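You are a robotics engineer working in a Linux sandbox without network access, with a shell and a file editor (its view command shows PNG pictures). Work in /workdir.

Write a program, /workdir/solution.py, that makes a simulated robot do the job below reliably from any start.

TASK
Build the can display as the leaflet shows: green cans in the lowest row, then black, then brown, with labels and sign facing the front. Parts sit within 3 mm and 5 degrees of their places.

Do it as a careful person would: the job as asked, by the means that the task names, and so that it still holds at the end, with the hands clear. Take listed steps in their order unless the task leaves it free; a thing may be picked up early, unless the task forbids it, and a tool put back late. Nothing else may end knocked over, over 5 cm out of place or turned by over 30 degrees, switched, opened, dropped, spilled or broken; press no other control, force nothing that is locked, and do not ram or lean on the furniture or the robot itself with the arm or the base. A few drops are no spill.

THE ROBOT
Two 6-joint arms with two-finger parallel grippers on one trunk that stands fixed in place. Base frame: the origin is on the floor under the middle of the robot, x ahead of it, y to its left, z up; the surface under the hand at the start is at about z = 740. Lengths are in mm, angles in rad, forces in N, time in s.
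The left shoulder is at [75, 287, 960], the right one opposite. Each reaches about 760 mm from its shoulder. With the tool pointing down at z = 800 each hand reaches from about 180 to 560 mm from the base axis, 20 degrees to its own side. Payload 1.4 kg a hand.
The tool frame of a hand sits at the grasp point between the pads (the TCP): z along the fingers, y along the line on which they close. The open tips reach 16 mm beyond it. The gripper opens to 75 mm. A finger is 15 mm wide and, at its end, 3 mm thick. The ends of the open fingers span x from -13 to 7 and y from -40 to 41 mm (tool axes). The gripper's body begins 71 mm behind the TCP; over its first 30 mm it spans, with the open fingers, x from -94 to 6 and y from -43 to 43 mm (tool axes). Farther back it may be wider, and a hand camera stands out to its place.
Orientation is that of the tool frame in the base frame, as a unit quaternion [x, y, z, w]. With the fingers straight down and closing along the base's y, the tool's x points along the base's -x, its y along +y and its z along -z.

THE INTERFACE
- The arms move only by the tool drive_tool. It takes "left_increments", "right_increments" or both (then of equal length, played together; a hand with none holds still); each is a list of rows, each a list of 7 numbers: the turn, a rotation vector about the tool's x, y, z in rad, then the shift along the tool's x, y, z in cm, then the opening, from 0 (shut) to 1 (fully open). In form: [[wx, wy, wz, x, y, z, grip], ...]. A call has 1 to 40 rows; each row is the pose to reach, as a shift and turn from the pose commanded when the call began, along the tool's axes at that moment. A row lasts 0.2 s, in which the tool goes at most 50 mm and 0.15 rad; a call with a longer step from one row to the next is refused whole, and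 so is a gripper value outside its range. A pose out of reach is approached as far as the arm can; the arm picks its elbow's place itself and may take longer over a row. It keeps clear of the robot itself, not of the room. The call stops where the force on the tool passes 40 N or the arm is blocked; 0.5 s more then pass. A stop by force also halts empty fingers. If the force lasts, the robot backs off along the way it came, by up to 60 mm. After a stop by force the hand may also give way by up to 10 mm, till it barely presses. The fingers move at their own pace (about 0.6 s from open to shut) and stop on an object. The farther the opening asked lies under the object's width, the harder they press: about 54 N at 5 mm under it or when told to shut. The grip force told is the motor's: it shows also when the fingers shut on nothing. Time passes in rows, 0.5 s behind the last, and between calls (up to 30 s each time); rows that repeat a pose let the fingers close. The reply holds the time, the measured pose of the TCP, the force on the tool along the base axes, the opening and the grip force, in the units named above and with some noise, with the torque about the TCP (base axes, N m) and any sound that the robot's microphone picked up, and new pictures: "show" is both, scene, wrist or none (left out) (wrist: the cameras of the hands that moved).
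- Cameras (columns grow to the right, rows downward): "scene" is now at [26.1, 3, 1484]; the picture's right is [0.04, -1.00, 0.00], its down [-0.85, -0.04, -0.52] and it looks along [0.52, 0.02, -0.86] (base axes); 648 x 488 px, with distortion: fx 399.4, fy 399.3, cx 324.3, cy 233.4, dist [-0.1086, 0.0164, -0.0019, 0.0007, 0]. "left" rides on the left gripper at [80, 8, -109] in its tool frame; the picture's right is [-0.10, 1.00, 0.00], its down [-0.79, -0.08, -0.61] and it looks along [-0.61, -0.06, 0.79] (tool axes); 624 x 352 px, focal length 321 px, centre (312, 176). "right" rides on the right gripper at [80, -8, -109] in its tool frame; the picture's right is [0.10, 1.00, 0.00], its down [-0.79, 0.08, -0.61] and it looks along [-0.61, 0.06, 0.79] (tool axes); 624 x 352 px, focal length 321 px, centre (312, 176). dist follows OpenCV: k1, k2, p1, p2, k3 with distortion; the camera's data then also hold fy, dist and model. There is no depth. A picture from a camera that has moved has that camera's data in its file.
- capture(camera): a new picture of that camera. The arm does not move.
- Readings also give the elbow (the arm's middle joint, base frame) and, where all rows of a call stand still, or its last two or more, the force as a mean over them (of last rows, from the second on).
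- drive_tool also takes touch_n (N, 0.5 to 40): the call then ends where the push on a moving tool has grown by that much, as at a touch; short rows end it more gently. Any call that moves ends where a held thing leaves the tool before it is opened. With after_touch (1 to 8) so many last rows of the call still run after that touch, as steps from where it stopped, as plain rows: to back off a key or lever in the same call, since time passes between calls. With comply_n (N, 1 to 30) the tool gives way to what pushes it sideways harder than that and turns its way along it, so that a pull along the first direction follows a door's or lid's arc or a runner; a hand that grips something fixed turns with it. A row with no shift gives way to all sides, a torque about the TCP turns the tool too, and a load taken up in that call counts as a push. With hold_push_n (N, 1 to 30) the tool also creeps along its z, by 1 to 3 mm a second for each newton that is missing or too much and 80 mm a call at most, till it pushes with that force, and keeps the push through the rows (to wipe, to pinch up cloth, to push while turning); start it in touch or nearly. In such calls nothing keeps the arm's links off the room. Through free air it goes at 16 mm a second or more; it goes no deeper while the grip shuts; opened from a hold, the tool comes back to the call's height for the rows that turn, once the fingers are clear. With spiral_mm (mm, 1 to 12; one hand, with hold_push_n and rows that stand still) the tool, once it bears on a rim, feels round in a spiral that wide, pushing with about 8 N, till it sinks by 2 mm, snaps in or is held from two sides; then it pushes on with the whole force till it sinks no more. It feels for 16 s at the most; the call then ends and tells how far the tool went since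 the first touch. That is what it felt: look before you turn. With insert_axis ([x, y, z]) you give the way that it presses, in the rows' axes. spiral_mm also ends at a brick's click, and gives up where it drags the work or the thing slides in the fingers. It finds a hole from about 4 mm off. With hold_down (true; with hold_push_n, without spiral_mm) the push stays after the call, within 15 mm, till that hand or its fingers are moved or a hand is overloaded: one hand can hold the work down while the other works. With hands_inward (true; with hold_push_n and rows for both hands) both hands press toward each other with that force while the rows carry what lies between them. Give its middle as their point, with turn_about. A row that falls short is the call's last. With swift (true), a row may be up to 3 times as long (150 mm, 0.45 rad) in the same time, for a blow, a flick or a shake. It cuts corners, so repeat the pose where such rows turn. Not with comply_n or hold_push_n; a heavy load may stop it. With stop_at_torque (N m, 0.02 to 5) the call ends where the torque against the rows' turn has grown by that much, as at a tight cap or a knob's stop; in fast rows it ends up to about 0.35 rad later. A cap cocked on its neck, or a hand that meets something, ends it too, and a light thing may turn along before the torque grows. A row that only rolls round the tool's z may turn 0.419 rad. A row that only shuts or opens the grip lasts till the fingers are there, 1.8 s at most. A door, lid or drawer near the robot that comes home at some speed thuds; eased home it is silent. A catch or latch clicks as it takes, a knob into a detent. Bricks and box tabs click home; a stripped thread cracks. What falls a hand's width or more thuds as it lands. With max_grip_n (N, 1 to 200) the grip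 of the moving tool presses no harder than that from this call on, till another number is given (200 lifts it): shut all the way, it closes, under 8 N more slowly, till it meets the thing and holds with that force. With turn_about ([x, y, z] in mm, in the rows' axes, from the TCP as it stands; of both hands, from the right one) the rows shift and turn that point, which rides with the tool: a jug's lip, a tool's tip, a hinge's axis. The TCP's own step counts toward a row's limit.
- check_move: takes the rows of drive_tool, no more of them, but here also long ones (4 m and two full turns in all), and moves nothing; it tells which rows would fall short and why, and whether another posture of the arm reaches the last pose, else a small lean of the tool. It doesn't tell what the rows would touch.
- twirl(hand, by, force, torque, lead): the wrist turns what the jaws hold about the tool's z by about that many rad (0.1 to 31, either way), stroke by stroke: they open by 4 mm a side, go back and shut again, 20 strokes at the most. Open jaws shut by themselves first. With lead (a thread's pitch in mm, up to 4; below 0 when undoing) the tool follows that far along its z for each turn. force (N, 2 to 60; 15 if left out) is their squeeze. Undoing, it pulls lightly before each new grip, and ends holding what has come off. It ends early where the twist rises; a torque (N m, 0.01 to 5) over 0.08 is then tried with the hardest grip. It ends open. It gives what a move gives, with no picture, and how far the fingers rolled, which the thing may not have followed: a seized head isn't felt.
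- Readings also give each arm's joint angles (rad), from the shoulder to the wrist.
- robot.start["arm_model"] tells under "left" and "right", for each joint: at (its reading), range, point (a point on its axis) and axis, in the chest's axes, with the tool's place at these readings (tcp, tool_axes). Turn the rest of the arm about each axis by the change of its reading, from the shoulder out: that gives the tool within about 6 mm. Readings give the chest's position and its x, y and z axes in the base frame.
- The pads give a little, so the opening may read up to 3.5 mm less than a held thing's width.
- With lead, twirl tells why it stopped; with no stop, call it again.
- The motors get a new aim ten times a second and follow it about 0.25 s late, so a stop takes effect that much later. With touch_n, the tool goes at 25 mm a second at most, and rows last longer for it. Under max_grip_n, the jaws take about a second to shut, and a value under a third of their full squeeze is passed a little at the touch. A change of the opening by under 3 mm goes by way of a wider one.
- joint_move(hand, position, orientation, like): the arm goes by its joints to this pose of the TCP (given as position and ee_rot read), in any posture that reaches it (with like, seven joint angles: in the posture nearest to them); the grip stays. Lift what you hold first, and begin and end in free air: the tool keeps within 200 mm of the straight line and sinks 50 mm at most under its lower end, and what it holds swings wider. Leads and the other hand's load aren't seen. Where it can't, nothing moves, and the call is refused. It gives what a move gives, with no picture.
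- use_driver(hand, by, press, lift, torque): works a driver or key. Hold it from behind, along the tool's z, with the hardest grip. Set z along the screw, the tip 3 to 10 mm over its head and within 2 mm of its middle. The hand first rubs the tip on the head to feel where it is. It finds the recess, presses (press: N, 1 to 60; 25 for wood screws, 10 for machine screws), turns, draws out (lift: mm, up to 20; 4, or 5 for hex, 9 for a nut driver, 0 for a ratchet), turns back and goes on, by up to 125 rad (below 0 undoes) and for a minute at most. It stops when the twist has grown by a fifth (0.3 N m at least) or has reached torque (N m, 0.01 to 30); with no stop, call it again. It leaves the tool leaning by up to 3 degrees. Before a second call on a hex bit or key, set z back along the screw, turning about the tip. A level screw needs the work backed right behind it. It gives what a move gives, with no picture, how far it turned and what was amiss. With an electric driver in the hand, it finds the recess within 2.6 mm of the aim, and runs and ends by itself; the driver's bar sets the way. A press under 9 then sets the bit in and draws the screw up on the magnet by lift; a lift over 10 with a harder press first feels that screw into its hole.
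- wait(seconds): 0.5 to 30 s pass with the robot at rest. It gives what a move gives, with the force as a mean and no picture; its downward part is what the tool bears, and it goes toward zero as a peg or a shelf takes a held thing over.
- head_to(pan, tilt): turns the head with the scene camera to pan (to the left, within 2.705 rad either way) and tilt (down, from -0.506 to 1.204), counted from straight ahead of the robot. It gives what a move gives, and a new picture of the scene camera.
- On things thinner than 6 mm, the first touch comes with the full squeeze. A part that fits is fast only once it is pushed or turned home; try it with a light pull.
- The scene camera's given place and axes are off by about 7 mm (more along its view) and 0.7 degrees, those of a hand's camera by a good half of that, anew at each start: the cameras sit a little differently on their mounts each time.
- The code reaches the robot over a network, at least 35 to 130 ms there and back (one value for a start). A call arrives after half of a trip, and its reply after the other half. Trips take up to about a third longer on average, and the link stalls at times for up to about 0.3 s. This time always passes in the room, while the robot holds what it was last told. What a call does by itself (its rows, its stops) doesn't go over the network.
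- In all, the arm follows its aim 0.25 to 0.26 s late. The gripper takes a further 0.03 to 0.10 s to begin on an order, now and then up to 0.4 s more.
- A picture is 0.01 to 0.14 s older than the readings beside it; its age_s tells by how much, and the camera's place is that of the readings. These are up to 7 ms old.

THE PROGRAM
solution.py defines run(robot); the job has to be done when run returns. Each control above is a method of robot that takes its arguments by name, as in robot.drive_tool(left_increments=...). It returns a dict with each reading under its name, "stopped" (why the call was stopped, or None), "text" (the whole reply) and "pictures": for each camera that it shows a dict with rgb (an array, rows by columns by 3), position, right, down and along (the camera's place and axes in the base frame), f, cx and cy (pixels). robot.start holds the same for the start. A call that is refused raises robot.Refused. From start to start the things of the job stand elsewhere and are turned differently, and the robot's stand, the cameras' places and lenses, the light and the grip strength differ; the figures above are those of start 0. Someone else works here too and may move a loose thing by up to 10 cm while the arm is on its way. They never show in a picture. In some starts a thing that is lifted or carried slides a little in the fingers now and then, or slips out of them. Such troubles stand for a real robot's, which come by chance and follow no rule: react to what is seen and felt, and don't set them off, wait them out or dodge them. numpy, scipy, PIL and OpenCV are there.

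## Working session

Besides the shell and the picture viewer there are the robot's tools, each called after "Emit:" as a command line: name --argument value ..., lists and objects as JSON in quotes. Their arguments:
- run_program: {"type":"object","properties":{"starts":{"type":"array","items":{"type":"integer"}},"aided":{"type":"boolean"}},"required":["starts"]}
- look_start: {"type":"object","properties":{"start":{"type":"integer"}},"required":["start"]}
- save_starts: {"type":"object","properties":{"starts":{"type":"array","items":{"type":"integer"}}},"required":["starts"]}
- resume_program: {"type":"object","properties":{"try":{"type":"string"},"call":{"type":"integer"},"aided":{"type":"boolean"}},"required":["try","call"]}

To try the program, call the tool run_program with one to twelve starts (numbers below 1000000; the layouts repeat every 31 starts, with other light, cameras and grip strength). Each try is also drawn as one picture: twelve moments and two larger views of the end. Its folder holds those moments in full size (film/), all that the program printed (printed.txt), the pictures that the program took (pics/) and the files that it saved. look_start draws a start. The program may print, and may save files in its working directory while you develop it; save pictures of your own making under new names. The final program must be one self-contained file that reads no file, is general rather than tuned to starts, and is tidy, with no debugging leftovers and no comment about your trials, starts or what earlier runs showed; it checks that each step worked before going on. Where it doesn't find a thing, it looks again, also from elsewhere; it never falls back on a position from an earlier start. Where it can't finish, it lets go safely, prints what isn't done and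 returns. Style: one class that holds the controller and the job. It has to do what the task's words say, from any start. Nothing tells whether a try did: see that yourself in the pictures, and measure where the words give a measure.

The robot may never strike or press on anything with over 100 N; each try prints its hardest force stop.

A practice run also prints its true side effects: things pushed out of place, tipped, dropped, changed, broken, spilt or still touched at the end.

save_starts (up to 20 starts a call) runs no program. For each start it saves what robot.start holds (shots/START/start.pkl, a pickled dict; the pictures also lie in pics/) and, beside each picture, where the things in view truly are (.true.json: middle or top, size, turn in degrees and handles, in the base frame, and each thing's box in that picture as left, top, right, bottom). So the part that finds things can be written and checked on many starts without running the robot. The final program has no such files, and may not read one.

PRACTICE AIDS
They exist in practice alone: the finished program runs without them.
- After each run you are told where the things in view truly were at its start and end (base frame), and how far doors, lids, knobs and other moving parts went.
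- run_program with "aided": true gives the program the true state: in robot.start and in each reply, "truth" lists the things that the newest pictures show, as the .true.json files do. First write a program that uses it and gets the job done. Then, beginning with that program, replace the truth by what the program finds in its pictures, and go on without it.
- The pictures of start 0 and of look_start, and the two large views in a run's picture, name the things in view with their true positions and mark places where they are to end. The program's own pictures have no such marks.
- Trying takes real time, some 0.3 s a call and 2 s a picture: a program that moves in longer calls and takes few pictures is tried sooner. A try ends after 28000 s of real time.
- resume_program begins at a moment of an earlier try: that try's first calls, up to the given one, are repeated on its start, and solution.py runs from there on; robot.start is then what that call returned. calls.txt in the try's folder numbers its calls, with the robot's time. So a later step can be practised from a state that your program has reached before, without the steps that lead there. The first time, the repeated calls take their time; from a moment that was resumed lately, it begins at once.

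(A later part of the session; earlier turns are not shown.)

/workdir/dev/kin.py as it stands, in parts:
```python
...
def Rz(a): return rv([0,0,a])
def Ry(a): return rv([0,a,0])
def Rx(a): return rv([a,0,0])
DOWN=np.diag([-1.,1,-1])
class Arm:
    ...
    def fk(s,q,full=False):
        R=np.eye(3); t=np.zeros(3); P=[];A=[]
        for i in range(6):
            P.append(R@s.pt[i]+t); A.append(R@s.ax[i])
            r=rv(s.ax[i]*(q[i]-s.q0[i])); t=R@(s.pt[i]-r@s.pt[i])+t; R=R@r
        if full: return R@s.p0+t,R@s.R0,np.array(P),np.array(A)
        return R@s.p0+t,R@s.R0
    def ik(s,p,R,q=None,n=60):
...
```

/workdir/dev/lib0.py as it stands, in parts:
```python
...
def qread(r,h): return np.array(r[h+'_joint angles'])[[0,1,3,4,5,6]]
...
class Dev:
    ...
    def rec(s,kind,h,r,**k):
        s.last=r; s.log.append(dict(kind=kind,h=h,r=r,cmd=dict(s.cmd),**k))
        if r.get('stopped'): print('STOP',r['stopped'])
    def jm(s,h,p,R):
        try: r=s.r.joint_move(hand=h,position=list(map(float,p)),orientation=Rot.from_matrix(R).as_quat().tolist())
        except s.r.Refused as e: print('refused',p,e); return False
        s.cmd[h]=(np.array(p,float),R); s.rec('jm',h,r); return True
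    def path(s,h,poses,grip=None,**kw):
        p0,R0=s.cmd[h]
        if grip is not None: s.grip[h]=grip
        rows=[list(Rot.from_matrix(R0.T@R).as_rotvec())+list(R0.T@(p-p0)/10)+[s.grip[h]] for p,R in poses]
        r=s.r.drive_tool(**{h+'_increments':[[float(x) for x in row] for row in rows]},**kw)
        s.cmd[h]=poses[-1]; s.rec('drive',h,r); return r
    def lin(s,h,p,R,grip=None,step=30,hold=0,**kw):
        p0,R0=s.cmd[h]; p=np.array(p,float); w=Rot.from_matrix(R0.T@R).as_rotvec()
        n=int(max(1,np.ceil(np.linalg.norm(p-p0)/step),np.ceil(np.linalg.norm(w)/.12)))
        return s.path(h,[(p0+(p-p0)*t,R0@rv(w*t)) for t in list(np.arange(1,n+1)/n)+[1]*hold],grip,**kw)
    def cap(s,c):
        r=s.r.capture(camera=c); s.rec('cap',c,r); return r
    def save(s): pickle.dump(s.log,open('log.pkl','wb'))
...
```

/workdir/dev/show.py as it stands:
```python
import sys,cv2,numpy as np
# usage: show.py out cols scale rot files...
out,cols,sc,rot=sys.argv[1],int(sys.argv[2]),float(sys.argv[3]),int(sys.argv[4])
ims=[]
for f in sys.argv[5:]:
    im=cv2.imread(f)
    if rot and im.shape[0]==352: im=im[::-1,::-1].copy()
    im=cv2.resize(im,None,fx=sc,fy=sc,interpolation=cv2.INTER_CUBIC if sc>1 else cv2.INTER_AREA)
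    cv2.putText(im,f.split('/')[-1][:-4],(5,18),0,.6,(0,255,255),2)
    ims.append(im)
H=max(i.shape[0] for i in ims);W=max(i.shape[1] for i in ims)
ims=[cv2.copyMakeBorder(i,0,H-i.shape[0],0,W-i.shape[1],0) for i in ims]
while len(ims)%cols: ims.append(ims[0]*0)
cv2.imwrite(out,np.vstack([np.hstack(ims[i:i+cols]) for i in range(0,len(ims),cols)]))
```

```bash
cd /workdir; python3 -c "import matplotlib; print(matplotlib.__version__)"; cat > dev/a1.py <<'E'
import sys; sys.path.insert(0,'dev')
from kin import *
import pickle
np.set_printoptions(precision=1,suppress=True,linewidth=200)
for run in ['005_start15','005_start9']:
    L=pickle.load(open(f'runs/{run}/log.pkl','rb')); A=Arm(L[0]['r'],'left')
    out={}
    fe=[]
    for e in L:
        if 'q' in e:
            r=e['r']; q=np.array(r['left_joint angles'])[[0,1,3,4,5,6]]
            fe.append(A.fk(q)[0]-r['left_position'])
            out.setdefault(e['j'],[]).append((q-e['q'])[e['j']]*1000)
    print('fk err',np.abs(fe).max(0))
    for j in out: print(j,np.round(out[j]).astype(int))
print([0,.005,.01,.02,.03,.04,.06,.08,.1,.105,.11,.112,.114,.1,.08,.06,.04,.02,0,-.02,-.04,-.06,-.065,-.07,-.04,-.02,0])
for e in L[2:62]:
    r=e['r']; q=np.array(r['left_joint angles'])[[0,1,3,4,5,6]]
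    print(r['t'],(q-e['q'])*1000,r['left_contact_force'],r['left_moment'])
print(L[5]['r']['text'][:300]); print(L[5]['r'].keys())
E
python3 dev/a1.py
```

```text
fk err [0.7 0.8 0.8]
0 [  7   2  -1  -8  -7  -7  -6  -7  -6 -11  -9 -11  -7   1   6   6   5   8   5   8   5   6   9   9  -7  -6  -5  -5]
1 [-13 -16 -21 -22 -24 -25 -27 -27 -17 -22 -27 -17 -19  -5  15  32  36  33  33  32  32  33  35  36  -3 -21 -22 -16]
2 [  1  -1  -4 -16  -8  -9 -12 -20 -19 -13 -11 -13  -8   4  20  21  17  18  22  30  20  26  12  19 -10 -14 -16 -15]
3 [ -1  -6 -11 -14 -19 -14 -14 -19 -16 -17 -15 -17 -11   3  20  17  14  22  12  24  21  27  23  21  -9 -13 -12  -8]
4 [ -4  -9 -12 -17 -18 -16 -17 -17 -18 -16 -12 -13 -15  -2  11  11  14  13  16  18  12  16  12  14 -14 -13 -12  -9]
5 [ -2  -7 -12 -18 -14 -17 -16 -15 -14 -14 -14 -16 -14   0  16  17  16  18  16  18  17  16  14  16 -12 -18 -17 -14]
fk err [0.9 0.6 0.8]
0 [  8   3   0  -5  -6  -8  -7  -8  -8 -10 -10  -8  -8   0   6   7   6   7   8   7   8   8  12  11  -6  -4  -6  -4]
1 [-14 -19 -24 -27 -24 -22 -28 -27 -21 -24 -29 -26 -28 -16   4  24  39  34  40  34  39  36  37  39  11  -9 -19 -15]
2 [  2  -4  -8 -14 -14 -17 -16 -25 -14 -14 -13 -15  -7   5  17  14  17  16  20  10   6  21   6   1 -15 -18 -10  -8]
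3 [  5   2  -3  -5  -6 -11 -15 -16 -10 -13 -11 -13  -6   8  17  15  10  20  20  18  17  16  21  14  -9 -12 -11  -7]
4 [ -2  -5 -10 -15 -16 -21 -20 -21 -22 -18 -18 -16 -18  -4  12  18  14  16  21  15  17  16  14  14 -13 -19 -16 -14]
5 [ -4  -9 -14 -17 -13 -16 -16 -18 -21 -17 -17 -15 -17  -3  13  21  17  16  20  19  18  17  19  11 -15 -21 -17 -11]
[0, 0.005, 0.01, 0.02, 0.03, 0.04, 0.06, 0.08, 0.1, 0.105, 0.11, 0.112, 0.114, 0.1, 0.08, 0.06, 0.04, 0.02, 0, -0.02, -0.04, -0.06, -0.065, -0.07, -0.04, -0.02, 0]
2.3 [  8.3 -19.5  18.   -9.2  -1.8 -12.7] [-7.0, 2.3, -3.3] [-0.02, -0.01, -0.06]
3.1 [  3.3 -19.5  18.   -9.2  -1.8 -10.7] [-7.1, 3.1, -2.0] [-0.04, -0.05, -0.06]
3.9 [  0.3 -19.5  16.   -6.2  -1.8 -10.7] [-8.1, 3.4, -3.8] [-0.02, -0.03, -0.04]
4.8 [ -4.7 -19.5  13.   -4.2  -1.8 -10.7] [-7.2, 4.8, -2.6] [-0.06, -0.05, -0.06]
5.7 [ -5.7 -17.5  11.   -4.2  -1.8  -9.7] [-5.0, 2.7, -1.9] [-0.02, -0.03, -0.08]
6.5 [ -7.7 -17.5  11.   -4.2  -1.8  -9.7] [-6.3, 3.6, -2.4] [-0.02, -0.04, -0.04]
7.5 [ -6.7 -17.5   9.   -2.2  -1.8  -9.7] [-5.9, 2.7, -3.3] [0.06, -0.03, -0.06]
8.3 [ -7.7 -17.5   9.   -2.2  -3.8  -9.7] [-4.5, 2.5, -1.7] [0.01, -0.05, -0.04]
9.2 [ -7.7 -15.5   8.   -2.2  -3.8  -7.7] [-4.9, 2.3, -2.2] [-0.02, -0.02, -0.05]
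10.2 [ -9.7 -15.5   8.   -2.2  -3.8  -7.7] [-4.4, 3.5, -1.7] [-0.02, 0.01, -0.05]
11.0 [ -9.7 -15.5   8.   -2.2  -3.8  -7.7] [-4.3, 3.0, -1.6] [-0.02, -0.01, -0.04]
11.9 [ -7.7 -15.5   8.   -4.2  -3.8  -7.7] [-2.9, 2.3, -0.8] [0.01, 0.0, -0.05]
12.7 [ -7.7 -15.5   8.   -4.2  -3.8  -7.7] [-2.0, 2.0, -0.2] [-0.04, 0.01, -0.03]
13.5 [  0.3 -15.5   8.   -4.2  -3.8  -7.7] [-2.9, 1.9, -0.2] [-0.01, -0.01, -0.01]
14.4 [  6.3 -15.5   8.   -4.2  -3.8  -7.7] [-2.9, 1.7, -1.2] [0.0, 0.0, -0.02]
15.2 [  7.3 -15.5   8.   -4.2  -1.8  -7.7] [-4.3, 0.4, -1.1] [-0.05, -0.01, -0.04]
16.0 [  6.3 -15.5   8.   -4.2  -1.8  -9.7] [-3.5, 1.5, -0.7] [0.0, -0.01, -0.01]
16.9 [  7.3 -15.5   8.   -4.2  -1.8  -9.7] [-4.5, 2.0, -1.5] [-0.01, -0.01, -0.05]
17.7 [  8.3 -15.5   8.   -4.2  -1.8  -9.7] [-3.3, 1.4, -0.7] [-0.03, -0.02, -0.01]
18.5 [  7.3 -15.5   9.   -4.2  -1.8  -9.7] [-3.1, 1.5, -1.8] [-0.04, 0.02, -0.03]
19.4 [  8.3 -15.5   9.   -4.2  -1.8  -9.7] [-3.8, 1.5, -1.4] [-0.03, -0.02, 0.0]
20.2 [  8.3 -15.5   9.   -4.2   0.2 -10.7] [-3.4, 1.4, -0.8] [-0.03, -0.01, -0.01]
21.0 [ 12.3 -15.5   9.   -4.2   0.2  -9.7] [-5.0, 1.7, -0.9] [-0.02, -0.01, -0.07]
21.9 [ 11.3 -15.5   9.   -4.2   0.2  -9.7] [-6.1, 2.4, -1.7] [-0.05, 0.0, -0.02]
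22.7 [ -5.7 -15.5   8.   -4.2   0.2  -7.7] [-5.5, 3.2, -1.9] [-0.02, 0.0, -0.08]
23.6 [ -3.7 -15.5   8.   -2.2  -1.8  -7.7] [-6.1, 3.6, -1.6] [-0.02, -0.05, -0.09]
24.4 [ -5.7 -15.5   8.   -2.2  -1.8  -7.7] [-5.7, 2.8, -2.7] [-0.02, -0.04, -0.04]
28.0 [ -3.7 -14.5   6.   -4.2  -1.8  -7.7] [-4.2, 3.0, -1.5] [-0.04, 0.03, -0.03]
28.8 [ -3.7 -14.5   6.   -4.2  -1.8  -7.7] [-4.2, 2.1, -1.6] [-0.05, 0.0, -0.01]
29.7 [ -3.7 -19.5   6.   -4.2  -1.8  -7.7] [-2.1, 1.0, -0.3] [-0.02, -0.02, -0.01]
30.5 [ -3.7 -24.5   6.   -4.2  -1.8  -7.7] [-2.4, 2.0, -0.6] [-0.01, 0.01, 0.02]
31.3 [ -2.7 -27.5   6.   -4.2  -1.8  -7.7] [-3.7, 2.4, -0.4] [-0.03, 0.02, -0.01]
32.1 [ -3.7 -24.5   8.   -4.2  -1.8  -7.7] [-3.4, 2.3, 0.3] [-0.03, 0.0, -0.04]
33.0 [ -2.7 -22.5   8.   -4.2  -1.8  -7.7] [-5.3, 2.5, -0.6] [-0.05, 0.0, -0.05]
33.9 [ -2.7 -28.5   9.   -6.2  -1.8  -7.7] [-4.1, 2.2, 0.0] [0.01, -0.02, -0.05]
34.8 [ -2.7 -27.5   9.   -4.2  -1.8  -7.7] [-4.2, 2.2, -0.4] [-0.01, 0.03, -0.02]
35.6 [ -2.7 -21.5  11.   -4.2  -1.8  -7.7] [-6.6, 4.8, -1.2] [-0.02, 0.0, -0.04]
36.5 [ -2.7 -24.5  11.   -6.2  -1.8  -7.7] [-5.7, 2.7, -1.5] [-0.03, -0.01, 0.01]
37.3 [ -2.7 -29.5  11.   -6.2  -1.8  -7.7] [-3.6, 1.4, -0.7] [-0.01, 0.04, -0.03]
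38.1 [ -2.7 -26.5  11.   -6.2  -1.8  -7.7] [-5.5, 2.5, 0.2] [-0.02, -0.02, -0.01]
39.0 [ -2.7 -28.5  11.   -6.2  -1.8  -7.7] [-3.4, 1.4, 0.4] [-0.02, 0.0, 0.0]
39.8 [ -2.7 -16.5   9.   -4.2  -1.8  -7.7] [-5.5, 2.2, -2.4] [-0.05, 0.0, -0.06]
40.6 [-2.7  3.5  9.  -2.2 -1.8 -5.7] [-3.1, 2.4, -0.9] [-0.03, 0.0, -0.05]
41.5 [-2.7 23.5  8.  -2.2 -1.8 -5.7] [0.5, 1.0, -1.7] [-0.08, 0.01, -0.05]
42.3 [-2.7 38.5  6.  -0.2 -1.8 -7.7] [3.9, -0.9, -1.7] [-0.02, 0.02, 0.02]
43.1 [-2.7 33.5  4.  -0.2 -1.8 -5.7] [2.6, -1.0, -0.6] [-0.02, 0.01, -0.03]
43.9 [-2.7 39.5  4.  -0.2 -1.8 -7.7] [0.5, 0.1, -1.7] [-0.03, -0.08, 0.01]
44.9 [-2.7 33.5  2.  -0.2 -1.8 -5.7] [1.2, -0.8, -1.4] [-0.03, -0.07, -0.05]
45.7 [-2.7 38.5  1.   0.8 -1.8 -5.7] [2.5, -1.1, -1.9] [-0.03, -0.05, -0.06]
46.6 [-2.7 35.5 -1.   0.8 -1.8 -5.7] [2.3, -0.5, -0.6] [0.0, 0.03, -0.03]
47.5 [-2.7 36.5 -1.  -0.2 -1.8 -5.7] [4.3, -2.6, -1.1] [-0.03, 0.03, -0.01]
48.3 [-2.7 38.5 -1.  -0.2 -1.8 -5.7] [3.3, -1.0, -2.3] [-0.01, -0.04, -0.05]
49.2 [-2.7 10.5 -1.  -2.2 -1.8 -5.7] [1.4, -0.3, 0.2] [-0.03, -0.01, -0.04]
50.0 [-2.7 -9.5  1.  -2.2 -1.8 -5.7] [-1.7, 1.7, -0.2] [-0.07, -0.04, -0.05]
50.8 [ -2.7 -19.5   2.   -2.2  -1.8  -5.7] [-4.5, 3.8, -1.4] [-0.02, -0.01, 0.01]
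54.5 [ -0.7 -15.5   2.   -2.2  -1.8  -5.7] [-5.2, 2.3, -2.6] [-0.02, -0.04, -0.01]
55.3 [ -0.7 -15.5   2.   -2.2  -1.8  -5.7] [-5.1, 2.4, -0.9] [-0.03, 0.01, -0.03]
56.1 [ -0.7 -15.5  -4.   -2.2  -1.8  -5.7] [-0.4, 0.5, 0.1] [0.0, -0.03, -0.01]
57.0 [ -0.7 -15.5  -8.   -0.2  -1.8  -5.7] [-4.6, 2.2, -1.0] [-0.04, -0.04, -0.03]
57.9 [ -0.7 -15.5 -14.   -2.2  -1.8  -5.7] [2.0, -1.1, 2.5] [-0.02, 0.02, -0.05]
t: 4.8
left_position: [395.3, 116.0, 954.1]
left_ee_rot: [0.013, 1.0, -0.003, 0.004]
left_contact_force: [-7.2, 4.8, -2.6]
left_moment: [-0.06, -0.05, -0.06]
left_grip_width: 75.0
left_gripper_force: 0.1
left_joint angles: [0.454, 0.595, 0.0, 1.152, 1.384, 1.569, 0.428]
left_elbow: [210.9, 226.0, 11
dict_keys(['stopped', 'text', 't', 'left_position', 'left_ee_rot', 'left_contact_force', 'left_moment', 'left_grip_width', 'left_gripper_force', 'left_joint angles', 'left_elbow', 'right_position', 'right_ee_rot', 'right_contact_force', 'right_moment', 'right_grip_width', 'right_gripper_force', 'right_joint angles', 'right_elbow', "left joints allow a turn about the tool's z of", 'chest position', 'chest axes', 'head pan, tilt', 'truth', 'pictures'])Traceback (most recent call last):
  File "<string>", line 1, in <module>
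    import matplotlib; print(matplotlib.__version__)
    ^^^^^^^^^^^^^^^^^
ModuleNotFoundError: No module named 'matplotlib'
```

```bash
cd /workdir; cat > dev/a2.py <<'E'
import sys; sys.path.insert(0,'dev')
from kin import *
import pickle
np.set_printoptions(precision=3,suppress=True,linewidth=200)
for run in ['005_start15','005_start9']:
    L=pickle.load(open(f'runs/{run}/log.pkl','rb')); A=Arm(L[0]['r'],'left')
    T=[];E=[]
    for e in L:
        if 'q' in e:
            r=e['r']; q=np.array(r['left_joint angles'])[[0,1,3,4,5,6]]
            p,R,P,Ax=A.fk(q,True)
            J=np.vstack([np.cross(Ax,p-P).T/1000,Ax.T])
            T.append(J.T@np.r_[r['left_contact_force'],r['left_moment']]); E.append(q-e['q'])
    T=np.array(T);E=np.array(E)
    for j in range(6):
        c=np.polyfit(E[:,j],T[:,j],1); print(j,c,np.std(T[:,j]-np.polyval(c,E[:,j])))
print(L[5]['r']['text'][300:]); print(L[5]['r']['truth'], L[5]['r']['pictures'])
q=np.zeros(6); print(A.fk(q,True))
A=Arm(L[0]['r'],'right'); print(A.fk(q,True))
E
python3 dev/a2.py
cat > dev/t2.py <<'E'
def look(eye,tgt,hand,roll=0):
    # tool pose with the hand camera at eye looking at tgt
    s=1 if hand=='left' else -1
    Rc=np.array([[-.10*s,1,0],[-.79,-.08*s,-.61],[-.61,-.06*s,.79]]).T; Rc=Rot.from_matrix(Rc).as_matrix()
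    a=np.array(tgt,float)-eye; a/=np.linalg.norm(a); r=np.cross([0,0,1],a); r/=np.linalg.norm(r); dn=np.cross(a,r)
    W=np.c_[r,dn,a]@Rz(roll); R=W@Rc.T
    return np.array(eye)-R@np.array([80,8*s,-109]),R
def run(robot):
    d=Dev(robot); rng=np.random.default_rng(1)
    d.cap('scene')
    for h,s in (('left',1),('right',-1)):
        A=d.arm[h]
        d.jm(h,[300,300*s,1020],DOWN); d.cap(h)
        for g in (.7,.35,0):
            d.lin(h,*d.cmd[h],grip=g,hold=4); d.cap(h)
        n=0
        while n<24:
            p=np.array([rng.uniform(220,480),rng.uniform(-40,250) if s>0 else rng.uniform(-200,100),rng.uniform(830,1020)])
            if p[1]<-30 and p[2]<985: continue
            R=Rz(rng.uniform(-1.5,1.5))@Ry(rng.uniform(-.6,.25))@Rx(rng.uniform(-.3,.3))@DOWN
            q,e=A.ik(p,R,qread(d.last,h))
            if e>1 or (np.minimum(q-A.rng[:,0],A.rng[:,1]-q)<.1).any(): continue
            c=p+R@[80,8*s,-109]; a=R@[-.61,-.06*s,.79]; t=c+a*(765-c[2])/a[2]
            if a[2]>-.4 or np.linalg.norm(t[:2]-[426,42])>70: continue
            if c[1]<-70 and c[2]<990: continue
            p0,R0=d.cmd[h]
            if s<0: d.lin(h,[p0[0],p0[1],max(p0[2],1000)],R0); d.lin(h,[p[0],p[1],max(p[2],1000)],R)
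            d.lin(h,p,R); d.cap(h); n+=1
        p0,R0=d.cmd[h]; d.lin(h,[p0[0],p0[1],max(p0[2],1000)],R0)
        if h=='left':
            for eye,t in (([440,90,880],[460,-140,830]),([400,60,950],[470,-140,850]),([470,70,990],[500,-140,880]),([350,90,870],[400,-140,790]),([250,330,930],[352,355,750]),([380,330,930],[487,343,750]),([500,320,930],[634,321,750]),([280,350,1000],[420,343,750])):
                if d.jm(h,*look(eye,t,h)): d.cap(h)
        else:
            for eye,t in (([200,-250,1100],[450,-185,830]),([250,-400,1050],[450,-230,800]),([420,-440,1020],[467,-230,800]),([280,-305,950],[400,-305,770]),([280,-420,950],[400,-380,770])):
                if d.jm(h,*look(eye,t,h)): d.cap(h)
        d.jm(h,[250,450*s,1020],DOWN)
    d.cap('scene')
    d.save()
E
cat dev/kin.py dev/lib0.py dev/t2.py > solution.py
```

```text
0 [16.723 -0.013] 0.22609377025110342
1 [4.8   0.054] 0.5453968923082491
2 [62.81   0.356] 0.615102544686578
3 [-4.913  0.333] 0.6644229768551331
4 [5.004 0.033] 0.10707569614773216
5 [ 5.342 -0.036] 0.06507425747510291
0 [16.002  0.041] 0.20594209952944625
1 [-1.211  0.184] 0.47996942004239784
2 [70.435  0.79 ] 0.5854138013167384
3 [-10.555   0.562] 0.6566700099060901
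4 [4.116 0.031] 0.09380185979965694
5 [ 5.835 -0.047] 0.06334516162605792
79.1]
right_position: [252.2, -474.3, 963.5]
right_ee_rot: [0.007, 1.0, 0.001, -0.005]
right_contact_force: [-0.4, 0.3, 0.5]
right_moment: [-0.01, 0.02, 0.0]
right_grip_width: 75.0
right_gripper_force: 0.1
right_joint angles: [-0.635, 0.094, 0.0, 1.794, 1.264, 1.574, -0.621]
right_elbow: [96.1, -326.9, 1223.0]
left joints allow a turn about the tool's z of: [2.618, -1.571]
chest position: [0.1, 0.1, 960.1]
chest axes: [[1.0, 0.0, 0.0], [0.0, 1.0, 0.0], [0.0, 0.0, 1.0]]
head pan, tilt: [0.091, 1.089]
[{'name': 'display base', 'centre': [493.0, 87.0, 752.0], 'size': [270.0, 240.0, 25.0], 'yaw': 2.0, 'tilt': 0, 'foot_top_z': [740.0, 765.0]}, {'name': 'stepped side', 'centre': [441.0, -83.0, 835.0], 'size': [210.0, 9.0, 175.0], 'yaw': -1.0, 'tilt': 0, 'foot_top_z': [748.0, 923.0]}, {'name': 'stepped side', 'centre': [440.0, -128.0, 835.0], 'size': [210.0, 9.0, 175.0], 'yaw': -1.0, 'tilt': 0, 'foot_top_z': [748.0, 923.0]}, {'name': 'three-well shelf', 'centre': [441.0, 396.0, 746.0], 'size': [256.0, 60.0, 12.0], 'yaw': -119.0, 'tilt': 0, 'foot_top_z': [740.0, 752.0]}, {'name': 'slim sweet corn tuna can', 'centre': [310.0, -246.0, 768.0], 'size': [53.0, 53.0, 56.0], 'yaw': -126.0, 'tilt': 0, 'foot_top_z': [740.0, 796.0]}, {'name': 'slim sweet corn tuna can', 'centre': [438.0, -337.0, 768.0], 'size': [53.0, 53.0, 56.0], 'yaw': -65.0, 'tilt': 0, 'foot_top_z': [740.0, 796.0]}, {'name': 'slim sweet corn tuna can', 'centre': [604.0, -255.0, 768.0], 'size': [53.0, 53.0, 56.0], 'yaw': -45.0, 'tilt': 0, 'foot_top_z': [740.0, 796.0]}, {'name': 'three-well shelf', 'centre': [302.0, 383.0, 746.0], 'size': [256.0, 60.0, 12.0], 'yaw': 91.0, 'tilt': 0, 'foot_top_z': [740.0, 752.0]}, {'name': 'slim hot pepper tuna can',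 'centre': [350.0, -346.0, 768.0], 'size': [53.0, 53.0, 56.0], 'yaw': -103.0, 'tilt': 0, 'foot_top_z': [740.0, 796.0]}, {'name': 'slim hot pepper tuna can', 'centre': [521.0, -255.0, 768.0], 'size': [53.0, 53.0, 56.0], 'yaw': -45.0, 'tilt': 0, 'foot_top_z': [740.0, 796.0]}, {'name': 'slim hot pepper tuna can', 'centre': [715.0, -323.0, 768.0], 'size': [53.0, 53.0, 56.0], 'yaw': -151.0, 'tilt': 0, 'foot_top_z': [740.0, 796.0]}, {'name': 'two-well shelf', 'centre': [683.0, 350.0, 746.0], 'size': [256.0, 60.0, 12.0], 'yaw': -35.0, 'tilt': 0, 'foot_top_z': [740.0, 752.0]}, {'name': 'slim sweet pepper tuna can', 'centre': [405.0, -251.0, 768.0], 'size': [53.0, 53.0, 56.0], 'yaw': -24.0, 'tilt': 0, 'foot_top_z': [740.0, 796.0]}, {'name': 'slim sweet pepper tuna can', 'centre': [583.0, -350.0, 768.0], 'size': [53.0, 53.0, 56.0], 'yaw': -126.0, 'tilt': 0, 'foot_top_z': [740.0, 796.0]}, {'name': 'header sign', 'centre': [439.0, -173.0, 778.0], 'size': [256.0, 5.0, 60.0], 'yaw': 179.0, 'tilt': 0, 'foot_top_z': [748.0, 808.0]}, {'name': 'tuna fillet tin', 'centre': [340.0, -480.0, 753.0], 'size': [100.0, 55.0, 27.0], 'yaw': -87.0, 'tilt': 0, 'foot_top_z': [740.0, 767.0]}] {}
(array([  64.049,  133.808, 1543.146]), array([[ 1., -0.,  0.],
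       [ 0.,  0., -1.],
       [ 0.,  1.,  0.]]), array([[  60.1  ,  300.1  ,  919.2  ],
       [  80.082,  300.107,  960.1  ],
       [  80.106,  300.011, 1224.127],
       [  20.091,  300.044, 1469.063],
       [ -19.466,  300.073, 1543.117],
       [  20.032,  264.814, 1543.168]]), array([[ 0.,  0., -1.],
       [-0.,  1.,  0.],
       [-0.,  1., -0.],
       [-0.,  1., -0.],
       [-1., -0., -0.],
       [-0.,  1., -0.]]))
(array([  64.21 , -133.63 , 1543.119]), array([[ 1.,  0.,  0.],
       [-0., -0.,  1.],
       [ 0., -1., -0.]]), array([[  60.1  , -299.9  ,  919.2  ],
       [  80.12 , -299.921,  960.1  ],
       [  80.145, -299.858, 1224.056],
       [  20.148, -299.868, 1469.073],
       [ -19.325, -299.857, 1543.097],
       [  20.2  , -264.575, 1543.172]]), array([[ 0.,  0.,  1.],
       [ 0.,  1.,  0.],
       [ 0.,  1., -0.],
       [ 0.,  1.,  0.],
       [ 1.,  0., -0.],
       [ 0.,  1., -0.]]))
```

Emit:
run_program --starts '[15,46]' --aided true

```text
start 15: the program crashed; ended at 7 s after 9 calls; force stops 0; side effects: none; picture: runs/006_start15/film.png
truly, at the start (base frame, mm): display base middle [426.0, 42.0, 752.0], turned -87.0 degrees; stepped side middle [470.0, -140.0, 835.0], turned -2.0 degrees; stepped side middle [468.0, -185.0, 835.0], turned -2.0 degrees; three-well shelf middle [352.0, 355.0, 746.0], turned -77.0 degrees; slim sweet corn tuna can middle [355.0, -305.0, 768.0], turned -125.0 degrees; slim sweet corn tuna can middle [438.0, -387.0, 768.0], turned -65.0 degrees; slim sweet corn tuna can middle [610.0, -307.0, 768.0], turned -75.0 degrees; three-well shelf middle [487.0, 343.0, 746.0], turned -89.0 degrees; slim hot pepper tuna can middle [337.0, -422.0, 768.0], turned -45.0 degrees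; slim hot pepper tuna can middle [521.0, -305.0, 768.0], turned -45.0 degrees; slim hot pepper tuna can middle [736.0, -340.0, 768.0], turned -8.0 degrees; two-well shelf middle [634.0, 321.0, 746.0], turned -87.0 degrees; slim sweet pepper tuna can middle [438.0, -305.0, 768.0], turned -45.0 degrees; slim sweet pepper tuna can middle [542.0, -423.0, 768.0], turned -144.0 degrees; header sign middle [467.0, -230.0, 778.0], turned 178.0 degrees; tuna fillet tin middle [340.0, -530.0, 753.0], turned -87.0 degrees
truly, at the end (base frame, mm): display base middle [426.0, 42.0, 752.0], turned -87.0 degrees; stepped side middle [470.0, -140.0, 835.0], turned -2.0 degrees; stepped side middle [468.0, -185.0, 835.0], turned -2.0 degrees; three-well shelf middle [352.0, 355.0, 746.0], turned -77.0 degrees; slim sweet corn tuna can middle [355.0, -305.0, 768.0], turned -125.0 degrees; slim sweet corn tuna can middle [438.0, -387.0, 768.0], turned -65.0 degrees; slim sweet corn tuna can middle [610.0, -307.0, 768.0], turned -75.0 degrees; three-well shelf middle [487.0, 343.0, 746.0], turned -89.0 degrees; slim hot pepper tuna can middle [337.0, -422.0, 768.0], turned -45.0 degrees; slim hot pepper tuna can middle [521.0, -305.0, 768.0], turned -45.0 degrees; slim hot pepper tuna can middle [736.0, -340.0, 768.0], turned -8.0 degrees; two-well shelf middle [634.0, 321.0, 746.0], turned -87.0 degrees; slim sweet pepper tuna can middle [438.0, -305.0, 768.0], turned -45.0 degrees; slim sweet pepper tuna can middle [542.0, -423.0, 768.0], turned -144.0 degrees; header sign middle [467.0, -230.0, 778.0], turned 178.0 degrees; tuna fillet tin middle [340.0, -530.0, 753.0], turned -87.0 degrees
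Traceback (most recent call last):
  File "solution.py", line 81, in run
    q,e=A.ik(p,R,qread(d.last,h))
                 ~~~~~^^^^^^^^^^
  File "solution.py", line 33, in qread
    def qread(r,h): return np.array(r[h+'_joint angles'])[[0,1,3,4,5,6]]
                                    ~^^^^^^^^^^^^^^^^^^^
KeyError: 'left_joint angles'

start 46: the program crashed; ended at 7 s after 9 calls; force stops 0; side effects: none; picture: runs/006_start46/film.png
truly, at the start (base frame, mm): display base middle [426.0, 42.0, 752.0], turned -87.0 degrees; stepped side middle [470.0, -140.0, 835.0], turned -2.0 degrees; stepped side middle [468.0, -185.0, 835.0], turned -2.0 degrees; three-well shelf middle [352.0, 355.0, 746.0], turned -77.0 degrees; slim sweet corn tuna can middle [355.0, -305.0, 768.0], turned -125.0 degrees; slim sweet corn tuna can middle [438.0, -387.0, 768.0], turned -65.0 degrees; slim sweet corn tuna can middle [610.0, -307.0, 768.0], turned -75.0 degrees; three-well shelf middle [487.0, 343.0, 746.0], turned -89.0 degrees; slim hot pepper tuna can middle [337.0, -422.0, 768.0], turned -45.0 degrees; slim hot pepper tuna can middle [521.0, -305.0, 768.0], turned -45.0 degrees; slim hot pepper tuna can middle [736.0, -340.0, 768.0], turned -8.0 degrees; two-well shelf middle [634.0, 321.0, 746.0], turned -87.0 degrees; slim sweet pepper tuna can middle [438.0, -305.0, 768.0], turned -45.0 degrees; slim sweet pepper tuna can middle [542.0, -423.0, 768.0], turned -144.0 degrees; header sign middle [467.0, -230.0, 778.0], turned 178.0 degrees; tuna fillet tin middle [340.0, -530.0, 753.0], turned -87.0 degrees
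truly, at the end (base frame, mm): display base middle [426.0, 42.0, 752.0], turned -87.0 degrees; stepped side middle [470.0, -140.0, 835.0], turned -2.0 degrees; stepped side middle [468.0, -185.0, 835.0], turned -2.0 degrees; three-well shelf middle [352.0, 355.0, 746.0], turned -77.0 degrees; slim sweet corn tuna can middle [355.0, -305.0, 768.0], turned -125.0 degrees; slim sweet corn tuna can middle [438.0, -387.0, 768.0], turned -65.0 degrees; slim sweet corn tuna can middle [610.0, -307.0, 768.0], turned -75.0 degrees; three-well shelf middle [487.0, 343.0, 746.0], turned -89.0 degrees; slim hot pepper tuna can middle [337.0, -422.0, 768.0], turned -45.0 degrees; slim hot pepper tuna can middle [521.0, -305.0, 768.0], turned -45.0 degrees; slim hot pepper tuna can middle [736.0, -340.0, 768.0], turned -8.0 degrees; two-well shelf middle [634.0, 321.0, 746.0], turned -87.0 degrees; slim sweet pepper tuna can middle [438.0, -305.0, 768.0], turned -45.0 degrees; slim sweet pepper tuna can middle [542.0, -423.0, 768.0], turned -144.0 degrees; header sign middle [467.0, -230.0, 778.0], turned 178.0 degrees; tuna fillet tin middle [340.0, -530.0, 753.0], turned -87.0 degrees
Traceback (most recent call last):
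  File "solution.py", line 81, in run
    q,e=A.ik(p,R,qread(d.last,h))
                 ~~~~~^^^^^^^^^^
  File "solution.py", line 33, in qread
    def qread(r,h): return np.array(r[h+'_joint angles'])[[0,1,3,4,5,6]]
                                    ~^^^^^^^^^^^^^^^^^^^
KeyError: 'left_joint angles'
```

```bash
cd /workdir; python3 - <<'E'
s=open('dev/lib0.py').read()
s=s.replace("s.last=r; s.log.append(dict(kind=kind,h=h,r=r,cmd=dict(s.cmd),**k))","s.last=r if 'left_position' in r else s.last; s.log.append(dict(kind=kind,h=h,r=r,last={a:b for a,b in s.last.items() if a!='pictures'},cmd=dict(s.cmd),**k))")
open('dev/lib0.py','w').write(s)
E
cat dev/kin.py dev/lib0.py dev/t2.py > solution.py
```

```text
(no output)
```

Emit:
run_program --starts '[15,46]' --aided true

```text
start 15: the program ran to its end; ended at 202 s after 190 calls; force stops 0; side effects: none; picture: runs/007_start15/film.png
truly, at the start (base frame, mm): display base middle [426.0, 42.0, 752.0], turned -87.0 degrees; stepped side middle [470.0, -140.0, 835.0], turned -2.0 degrees; stepped side middle [468.0, -185.0, 835.0], turned -2.0 degrees; three-well shelf middle [352.0, 355.0, 746.0], turned -77.0 degrees; slim sweet corn tuna can middle [355.0, -305.0, 768.0], turned -125.0 degrees; slim sweet corn tuna can middle [438.0, -387.0, 768.0], turned -65.0 degrees; slim sweet corn tuna can middle [610.0, -307.0, 768.0], turned -75.0 degrees; three-well shelf middle [487.0, 343.0, 746.0], turned -89.0 degrees; slim hot pepper tuna can middle [337.0, -422.0, 768.0], turned -45.0 degrees; slim hot pepper tuna can middle [521.0, -305.0, 768.0], turned -45.0 degrees; slim hot pepper tuna can middle [736.0, -340.0, 768.0], turned -8.0 degrees; two-well shelf middle [634.0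, 321.0, 746.0], turned -87.0 degrees; slim sweet pepper tuna can middle [438.0, -305.0, 768.0], turned -45.0 degrees; slim sweet pepper tuna can middle [542.0, -423.0, 768.0], turned -144.0 degrees; header sign middle [467.0, -230.0, 778.0], turned 178.0 degrees; tuna fillet tin middle [340.0, -530.0, 753.0], turned -87.0 degrees
truly, at the end (base frame, mm): display base middle [426.0, 42.0, 752.0], turned -87.0 degrees; stepped side middle [470.0, -140.0, 835.0], turned -2.0 degrees; stepped side middle [468.0, -185.0, 835.0], turned -2.0 degrees; three-well shelf middle [352.0, 355.0, 746.0], turned -77.0 degrees; slim sweet corn tuna can middle [355.0, -305.0, 768.0], turned -125.0 degrees; slim sweet corn tuna can middle [438.0, -387.0, 768.0], turned -65.0 degrees; slim sweet corn tuna can middle [610.0, -307.0, 768.0], turned -75.0 degrees; three-well shelf middle [487.0, 343.0, 746.0], turned -89.0 degrees; slim hot pepper tuna can middle [337.0, -422.0, 768.0], turned -45.0 degrees; slim hot pepper tuna can middle [521.0, -305.0, 768.0], turned -45.0 degrees; slim hot pepper tuna can middle [736.0, -340.0, 768.0], turned -8.0 degrees; two-well shelf middle [634.0, 321.0, 746.0], turned -87.0 degrees; slim sweet pepper tuna can middle [438.0, -305.0, 768.0], turned -45.0 degrees; slim sweet pepper tuna can middle [542.0, -423.0, 768.0], turned -144.0 degrees; header sign middle [467.0, -230.0, 778.0], turned 178.0 degrees; tuna fillet tin middle [340.0, -530.0, 753.0], turned -87.0 degrees
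refused [486.73885008 -47.65816526 925.02795182] it found no way there; nothing moved
refused [578.47661817 320.51688335 819.609089  ] it found no way there; nothing moved

start 46: the program ran to its end; ended at 202 s after 190 calls; force stops 0; side effects: none; picture: runs/007_start46/film.png
truly, at the start (base frame, mm): display base middle [426.0, 42.0, 752.0], turned -87.0 degrees; stepped side middle [470.0, -140.0, 835.0], turned -2.0 degrees; stepped side middle [468.0, -185.0, 835.0], turned -2.0 degrees; three-well shelf middle [352.0, 355.0, 746.0], turned -77.0 degrees; slim sweet corn tuna can middle [355.0, -305.0, 768.0], turned -125.0 degrees; slim sweet corn tuna can middle [438.0, -387.0, 768.0], turned -65.0 degrees; slim sweet corn tuna can middle [610.0, -307.0, 768.0], turned -75.0 degrees; three-well shelf middle [487.0, 343.0, 746.0], turned -89.0 degrees; slim hot pepper tuna can middle [337.0, -422.0, 768.0], turned -45.0 degrees; slim hot pepper tuna can middle [521.0, -305.0, 768.0], turned -45.0 degrees; slim hot pepper tuna can middle [736.0, -340.0, 768.0], turned -8.0 degrees; two-well shelf middle [634.0, 321.0, 746.0], turned -87.0 degrees; slim sweet pepper tuna can middle [438.0, -305.0, 768.0], turned -45.0 degrees; slim sweet pepper tuna can middle [542.0, -423.0, 768.0], turned -144.0 degrees; header sign middle [467.0, -230.0, 778.0], turned 178.0 degrees; tuna fillet tin middle [340.0, -530.0, 753.0], turned -87.0 degrees
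truly, at the end (base frame, mm): display base middle [426.0, 42.0, 752.0], turned -87.0 degrees; stepped side middle [470.0, -140.0, 835.0], turned -2.0 degrees; stepped side middle [468.0, -185.0, 835.0], turned -2.0 degrees; three-well shelf middle [352.0, 355.0, 746.0], turned -77.0 degrees; slim sweet corn tuna can middle [355.0, -305.0, 768.0], turned -125.0 degrees; slim sweet corn tuna can middle [438.0, -387.0, 768.0], turned -65.0 degrees; slim sweet corn tuna can middle [610.0, -307.0, 768.0], turned -75.0 degrees; three-well shelf middle [487.0, 343.0, 746.0], turned -89.0 degrees; slim hot pepper tuna can middle [337.0, -422.0, 768.0], turned -45.0 degrees; slim hot pepper tuna can middle [521.0, -305.0, 768.0], turned -45.0 degrees; slim hot pepper tuna can middle [736.0, -340.0, 768.0], turned -8.0 degrees; two-well shelf middle [634.0, 321.0, 746.0], turned -87.0 degrees; slim sweet pepper tuna can middle [438.0, -305.0, 768.0], turned -45.0 degrees; slim sweet pepper tuna can middle [542.0, -423.0, 768.0], turned -144.0 degrees; header sign middle [467.0, -230.0, 778.0], turned 178.0 degrees; tuna fillet tin middle [340.0, -530.0, 753.0], turned -87.0 degrees
refused [486.73885008 -47.65816526 925.02795182] it found no way there; nothing moved
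refused [578.47661817 320.51688335 819.609089  ] it found no way there; nothing moved
```

```bash
cd /workdir; cat > dev/dump.py <<'E'
import sys,pickle,cv2,os
run=sys.argv[1]; L=pickle.load(open(f'runs/{run}/log.pkl','rb')); os.makedirs('dev/im',exist_ok=True)
os.system('rm -f dev/im/*')
o=[]
for i,e in enumerate(L):
    for c,p in e['r'].get('pictures',{}).items():
        cv2.imwrite(f'dev/im/{i:03d}_{c}.png',p['rgb'][:,:,::-1]); o.append(f'{i}{c[0]}')
print(' '.join(o))
E
python3 dev/dump.py 007_start15
```

```text
0s 0r 0l 1s 3l 5l 7l 9l 11l 13l 15l 17l 19l 21l 23l 25l 27l 29l 31l 33l 35l 37l 39l 41l 43l 45l 47l 49l 51l 53l 55l 57l 60l 62l 64l 66l 68l 70l 73r 75r 77r 79r 83r 87r 91r 95r 99r 103r 107r 111r 115r 119r 123r 127r 131r 135r 139r 143r 147r 151r 155r 159r 163r 167r 171r 175r 178r 180r 182r 184r 186r 188s
```

```bash
cd /workdir/dev/im; python3 ../show.py ../a.png 3 1 1 003_left.png 007_left.png 009_left.png 060_left.png 062_left.png 064_left.png 066_left.png 068_left.png 070_left.png 178_right.png 180_right.png 182_right.png 184_right.png 186_right.png 079_right.png
```

```text
(no output)
```

View /workdir/dev/a.png

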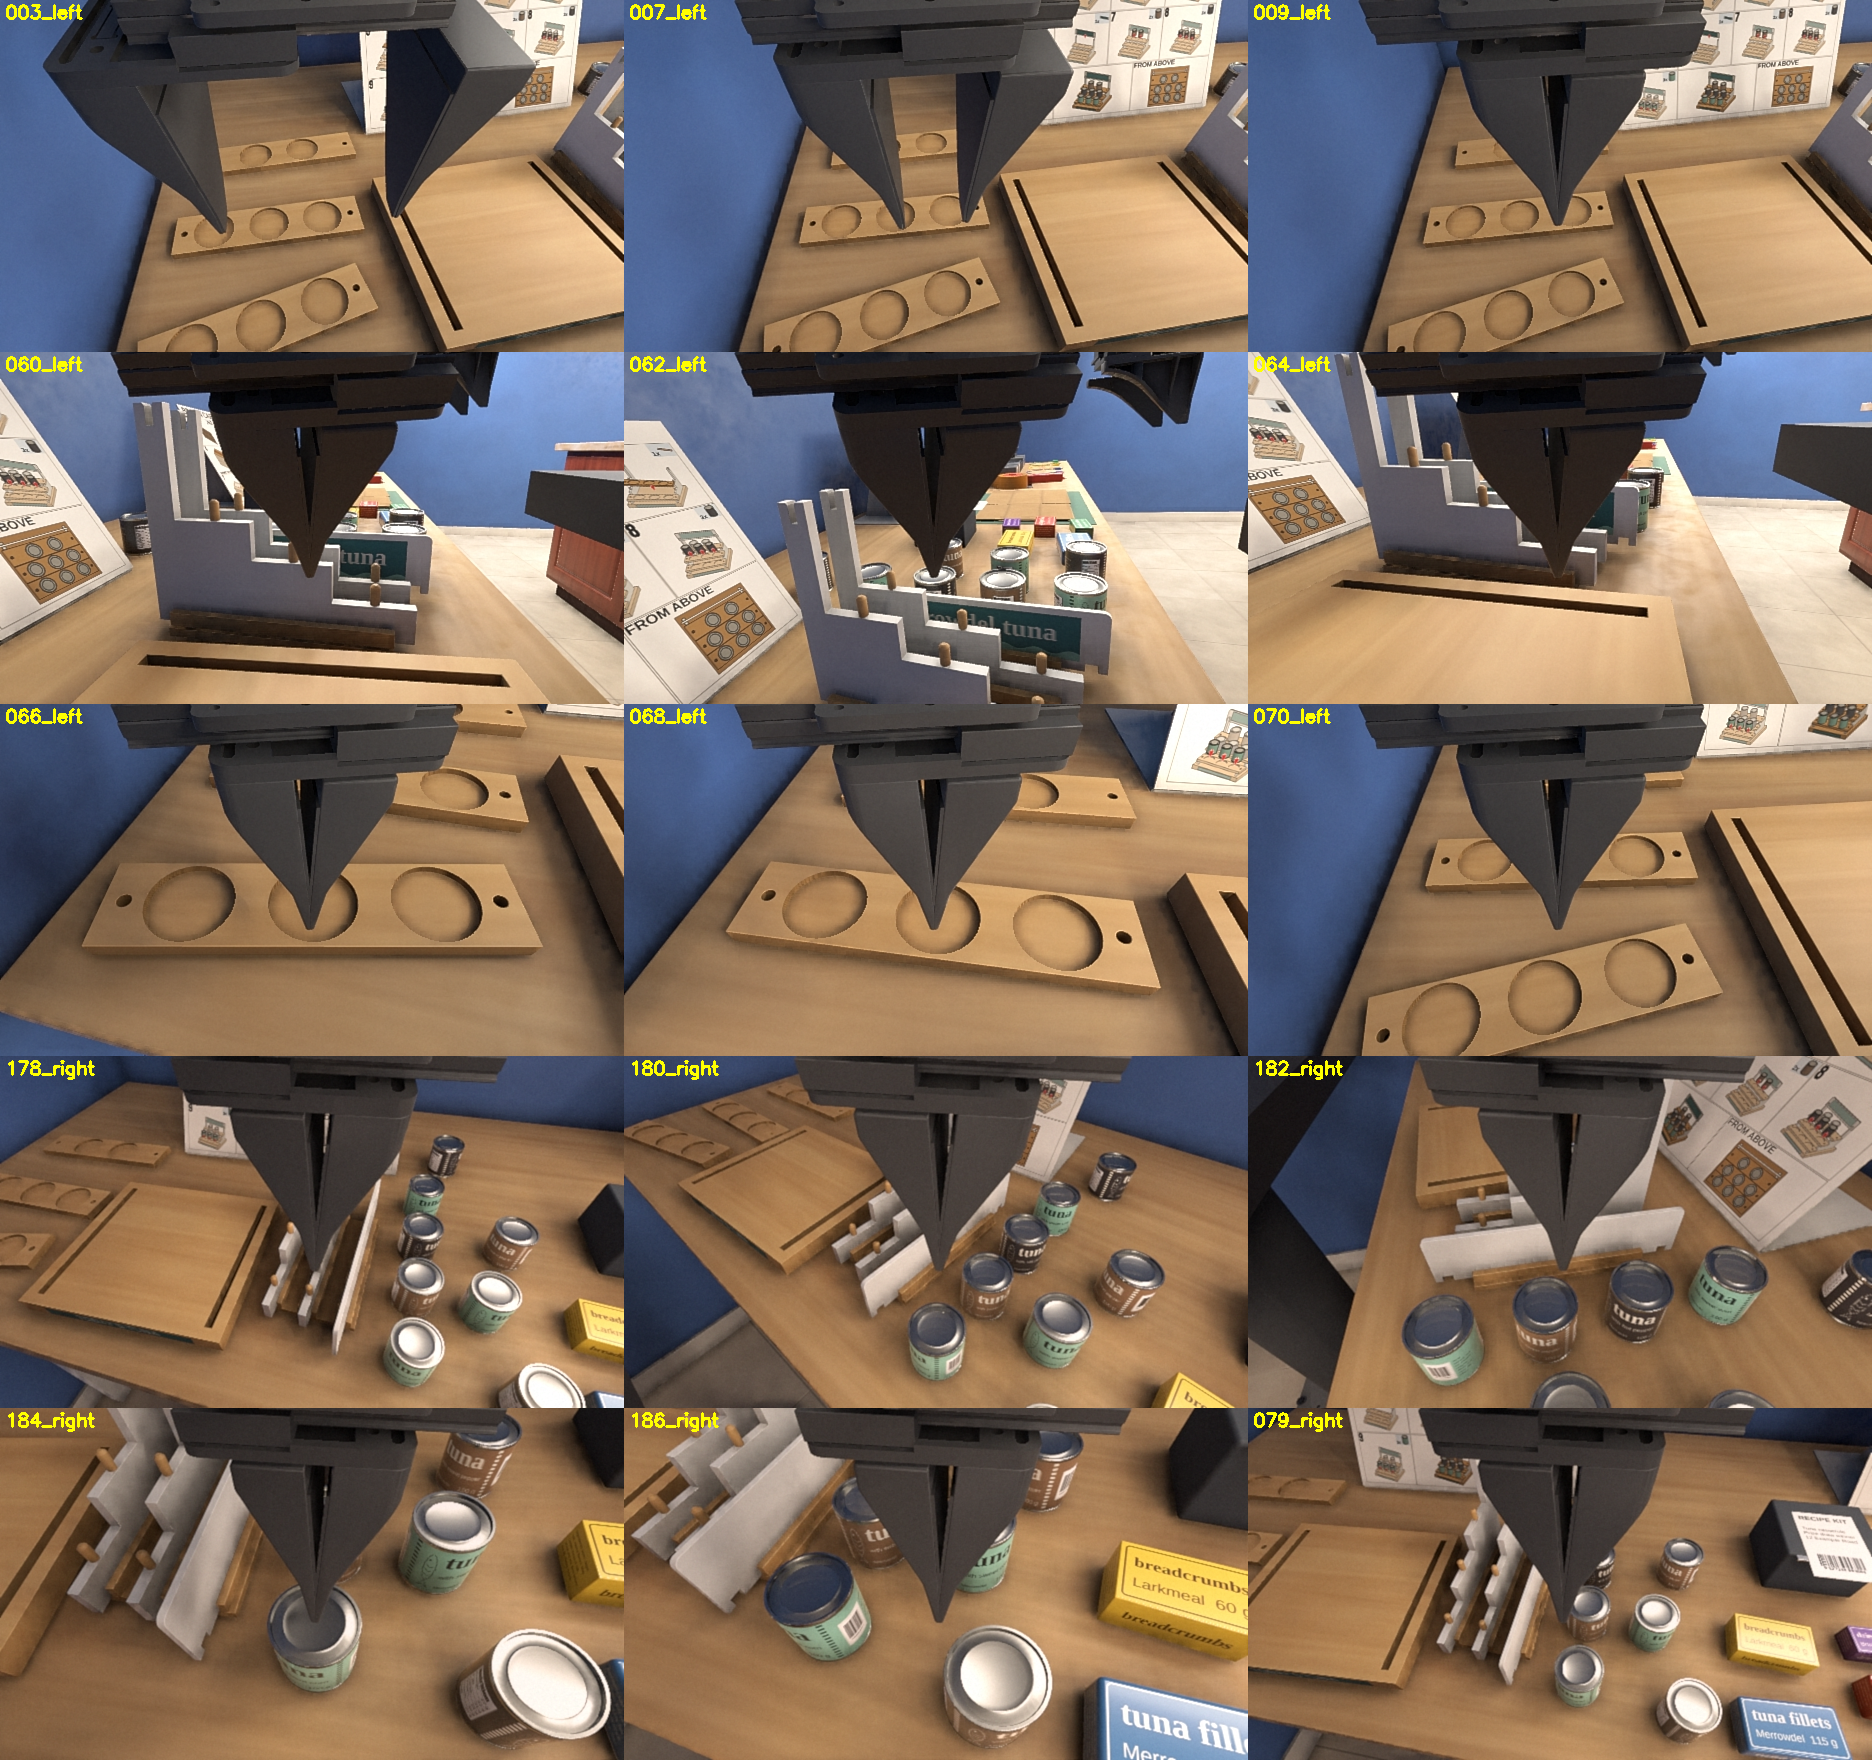

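```bash
cd /workdir/dev/im; python3 - <<'E'
import cv2,numpy as np
def c(f,x0,y0,x1,y1,s):
    im=cv2.imread(f)[::-1,::-1][y0:y1,x0:x1]
    return cv2.resize(im,None,fx=s,fy=s,interpolation=cv2.INTER_CUBIC)
a=c('060_left.png',120,40,440,320,3); b=c('062_left.png',140,72,500,352,3)
d=c('182_right.png',160,110,450,240,3.5); e=c('184_right.png',40,20,280,270,1.82)
top=np.hstack([a,b]); bot=np.hstack([d,e[:d.shape[0]]])
bot=cv2.copyMakeBorder(bot,0,0,0,top.shape[1]-bot.shape[1],0)
cv2.imwrite('../a.png',np.vstack([top,bot]))
E
```

```text
(no output)
```

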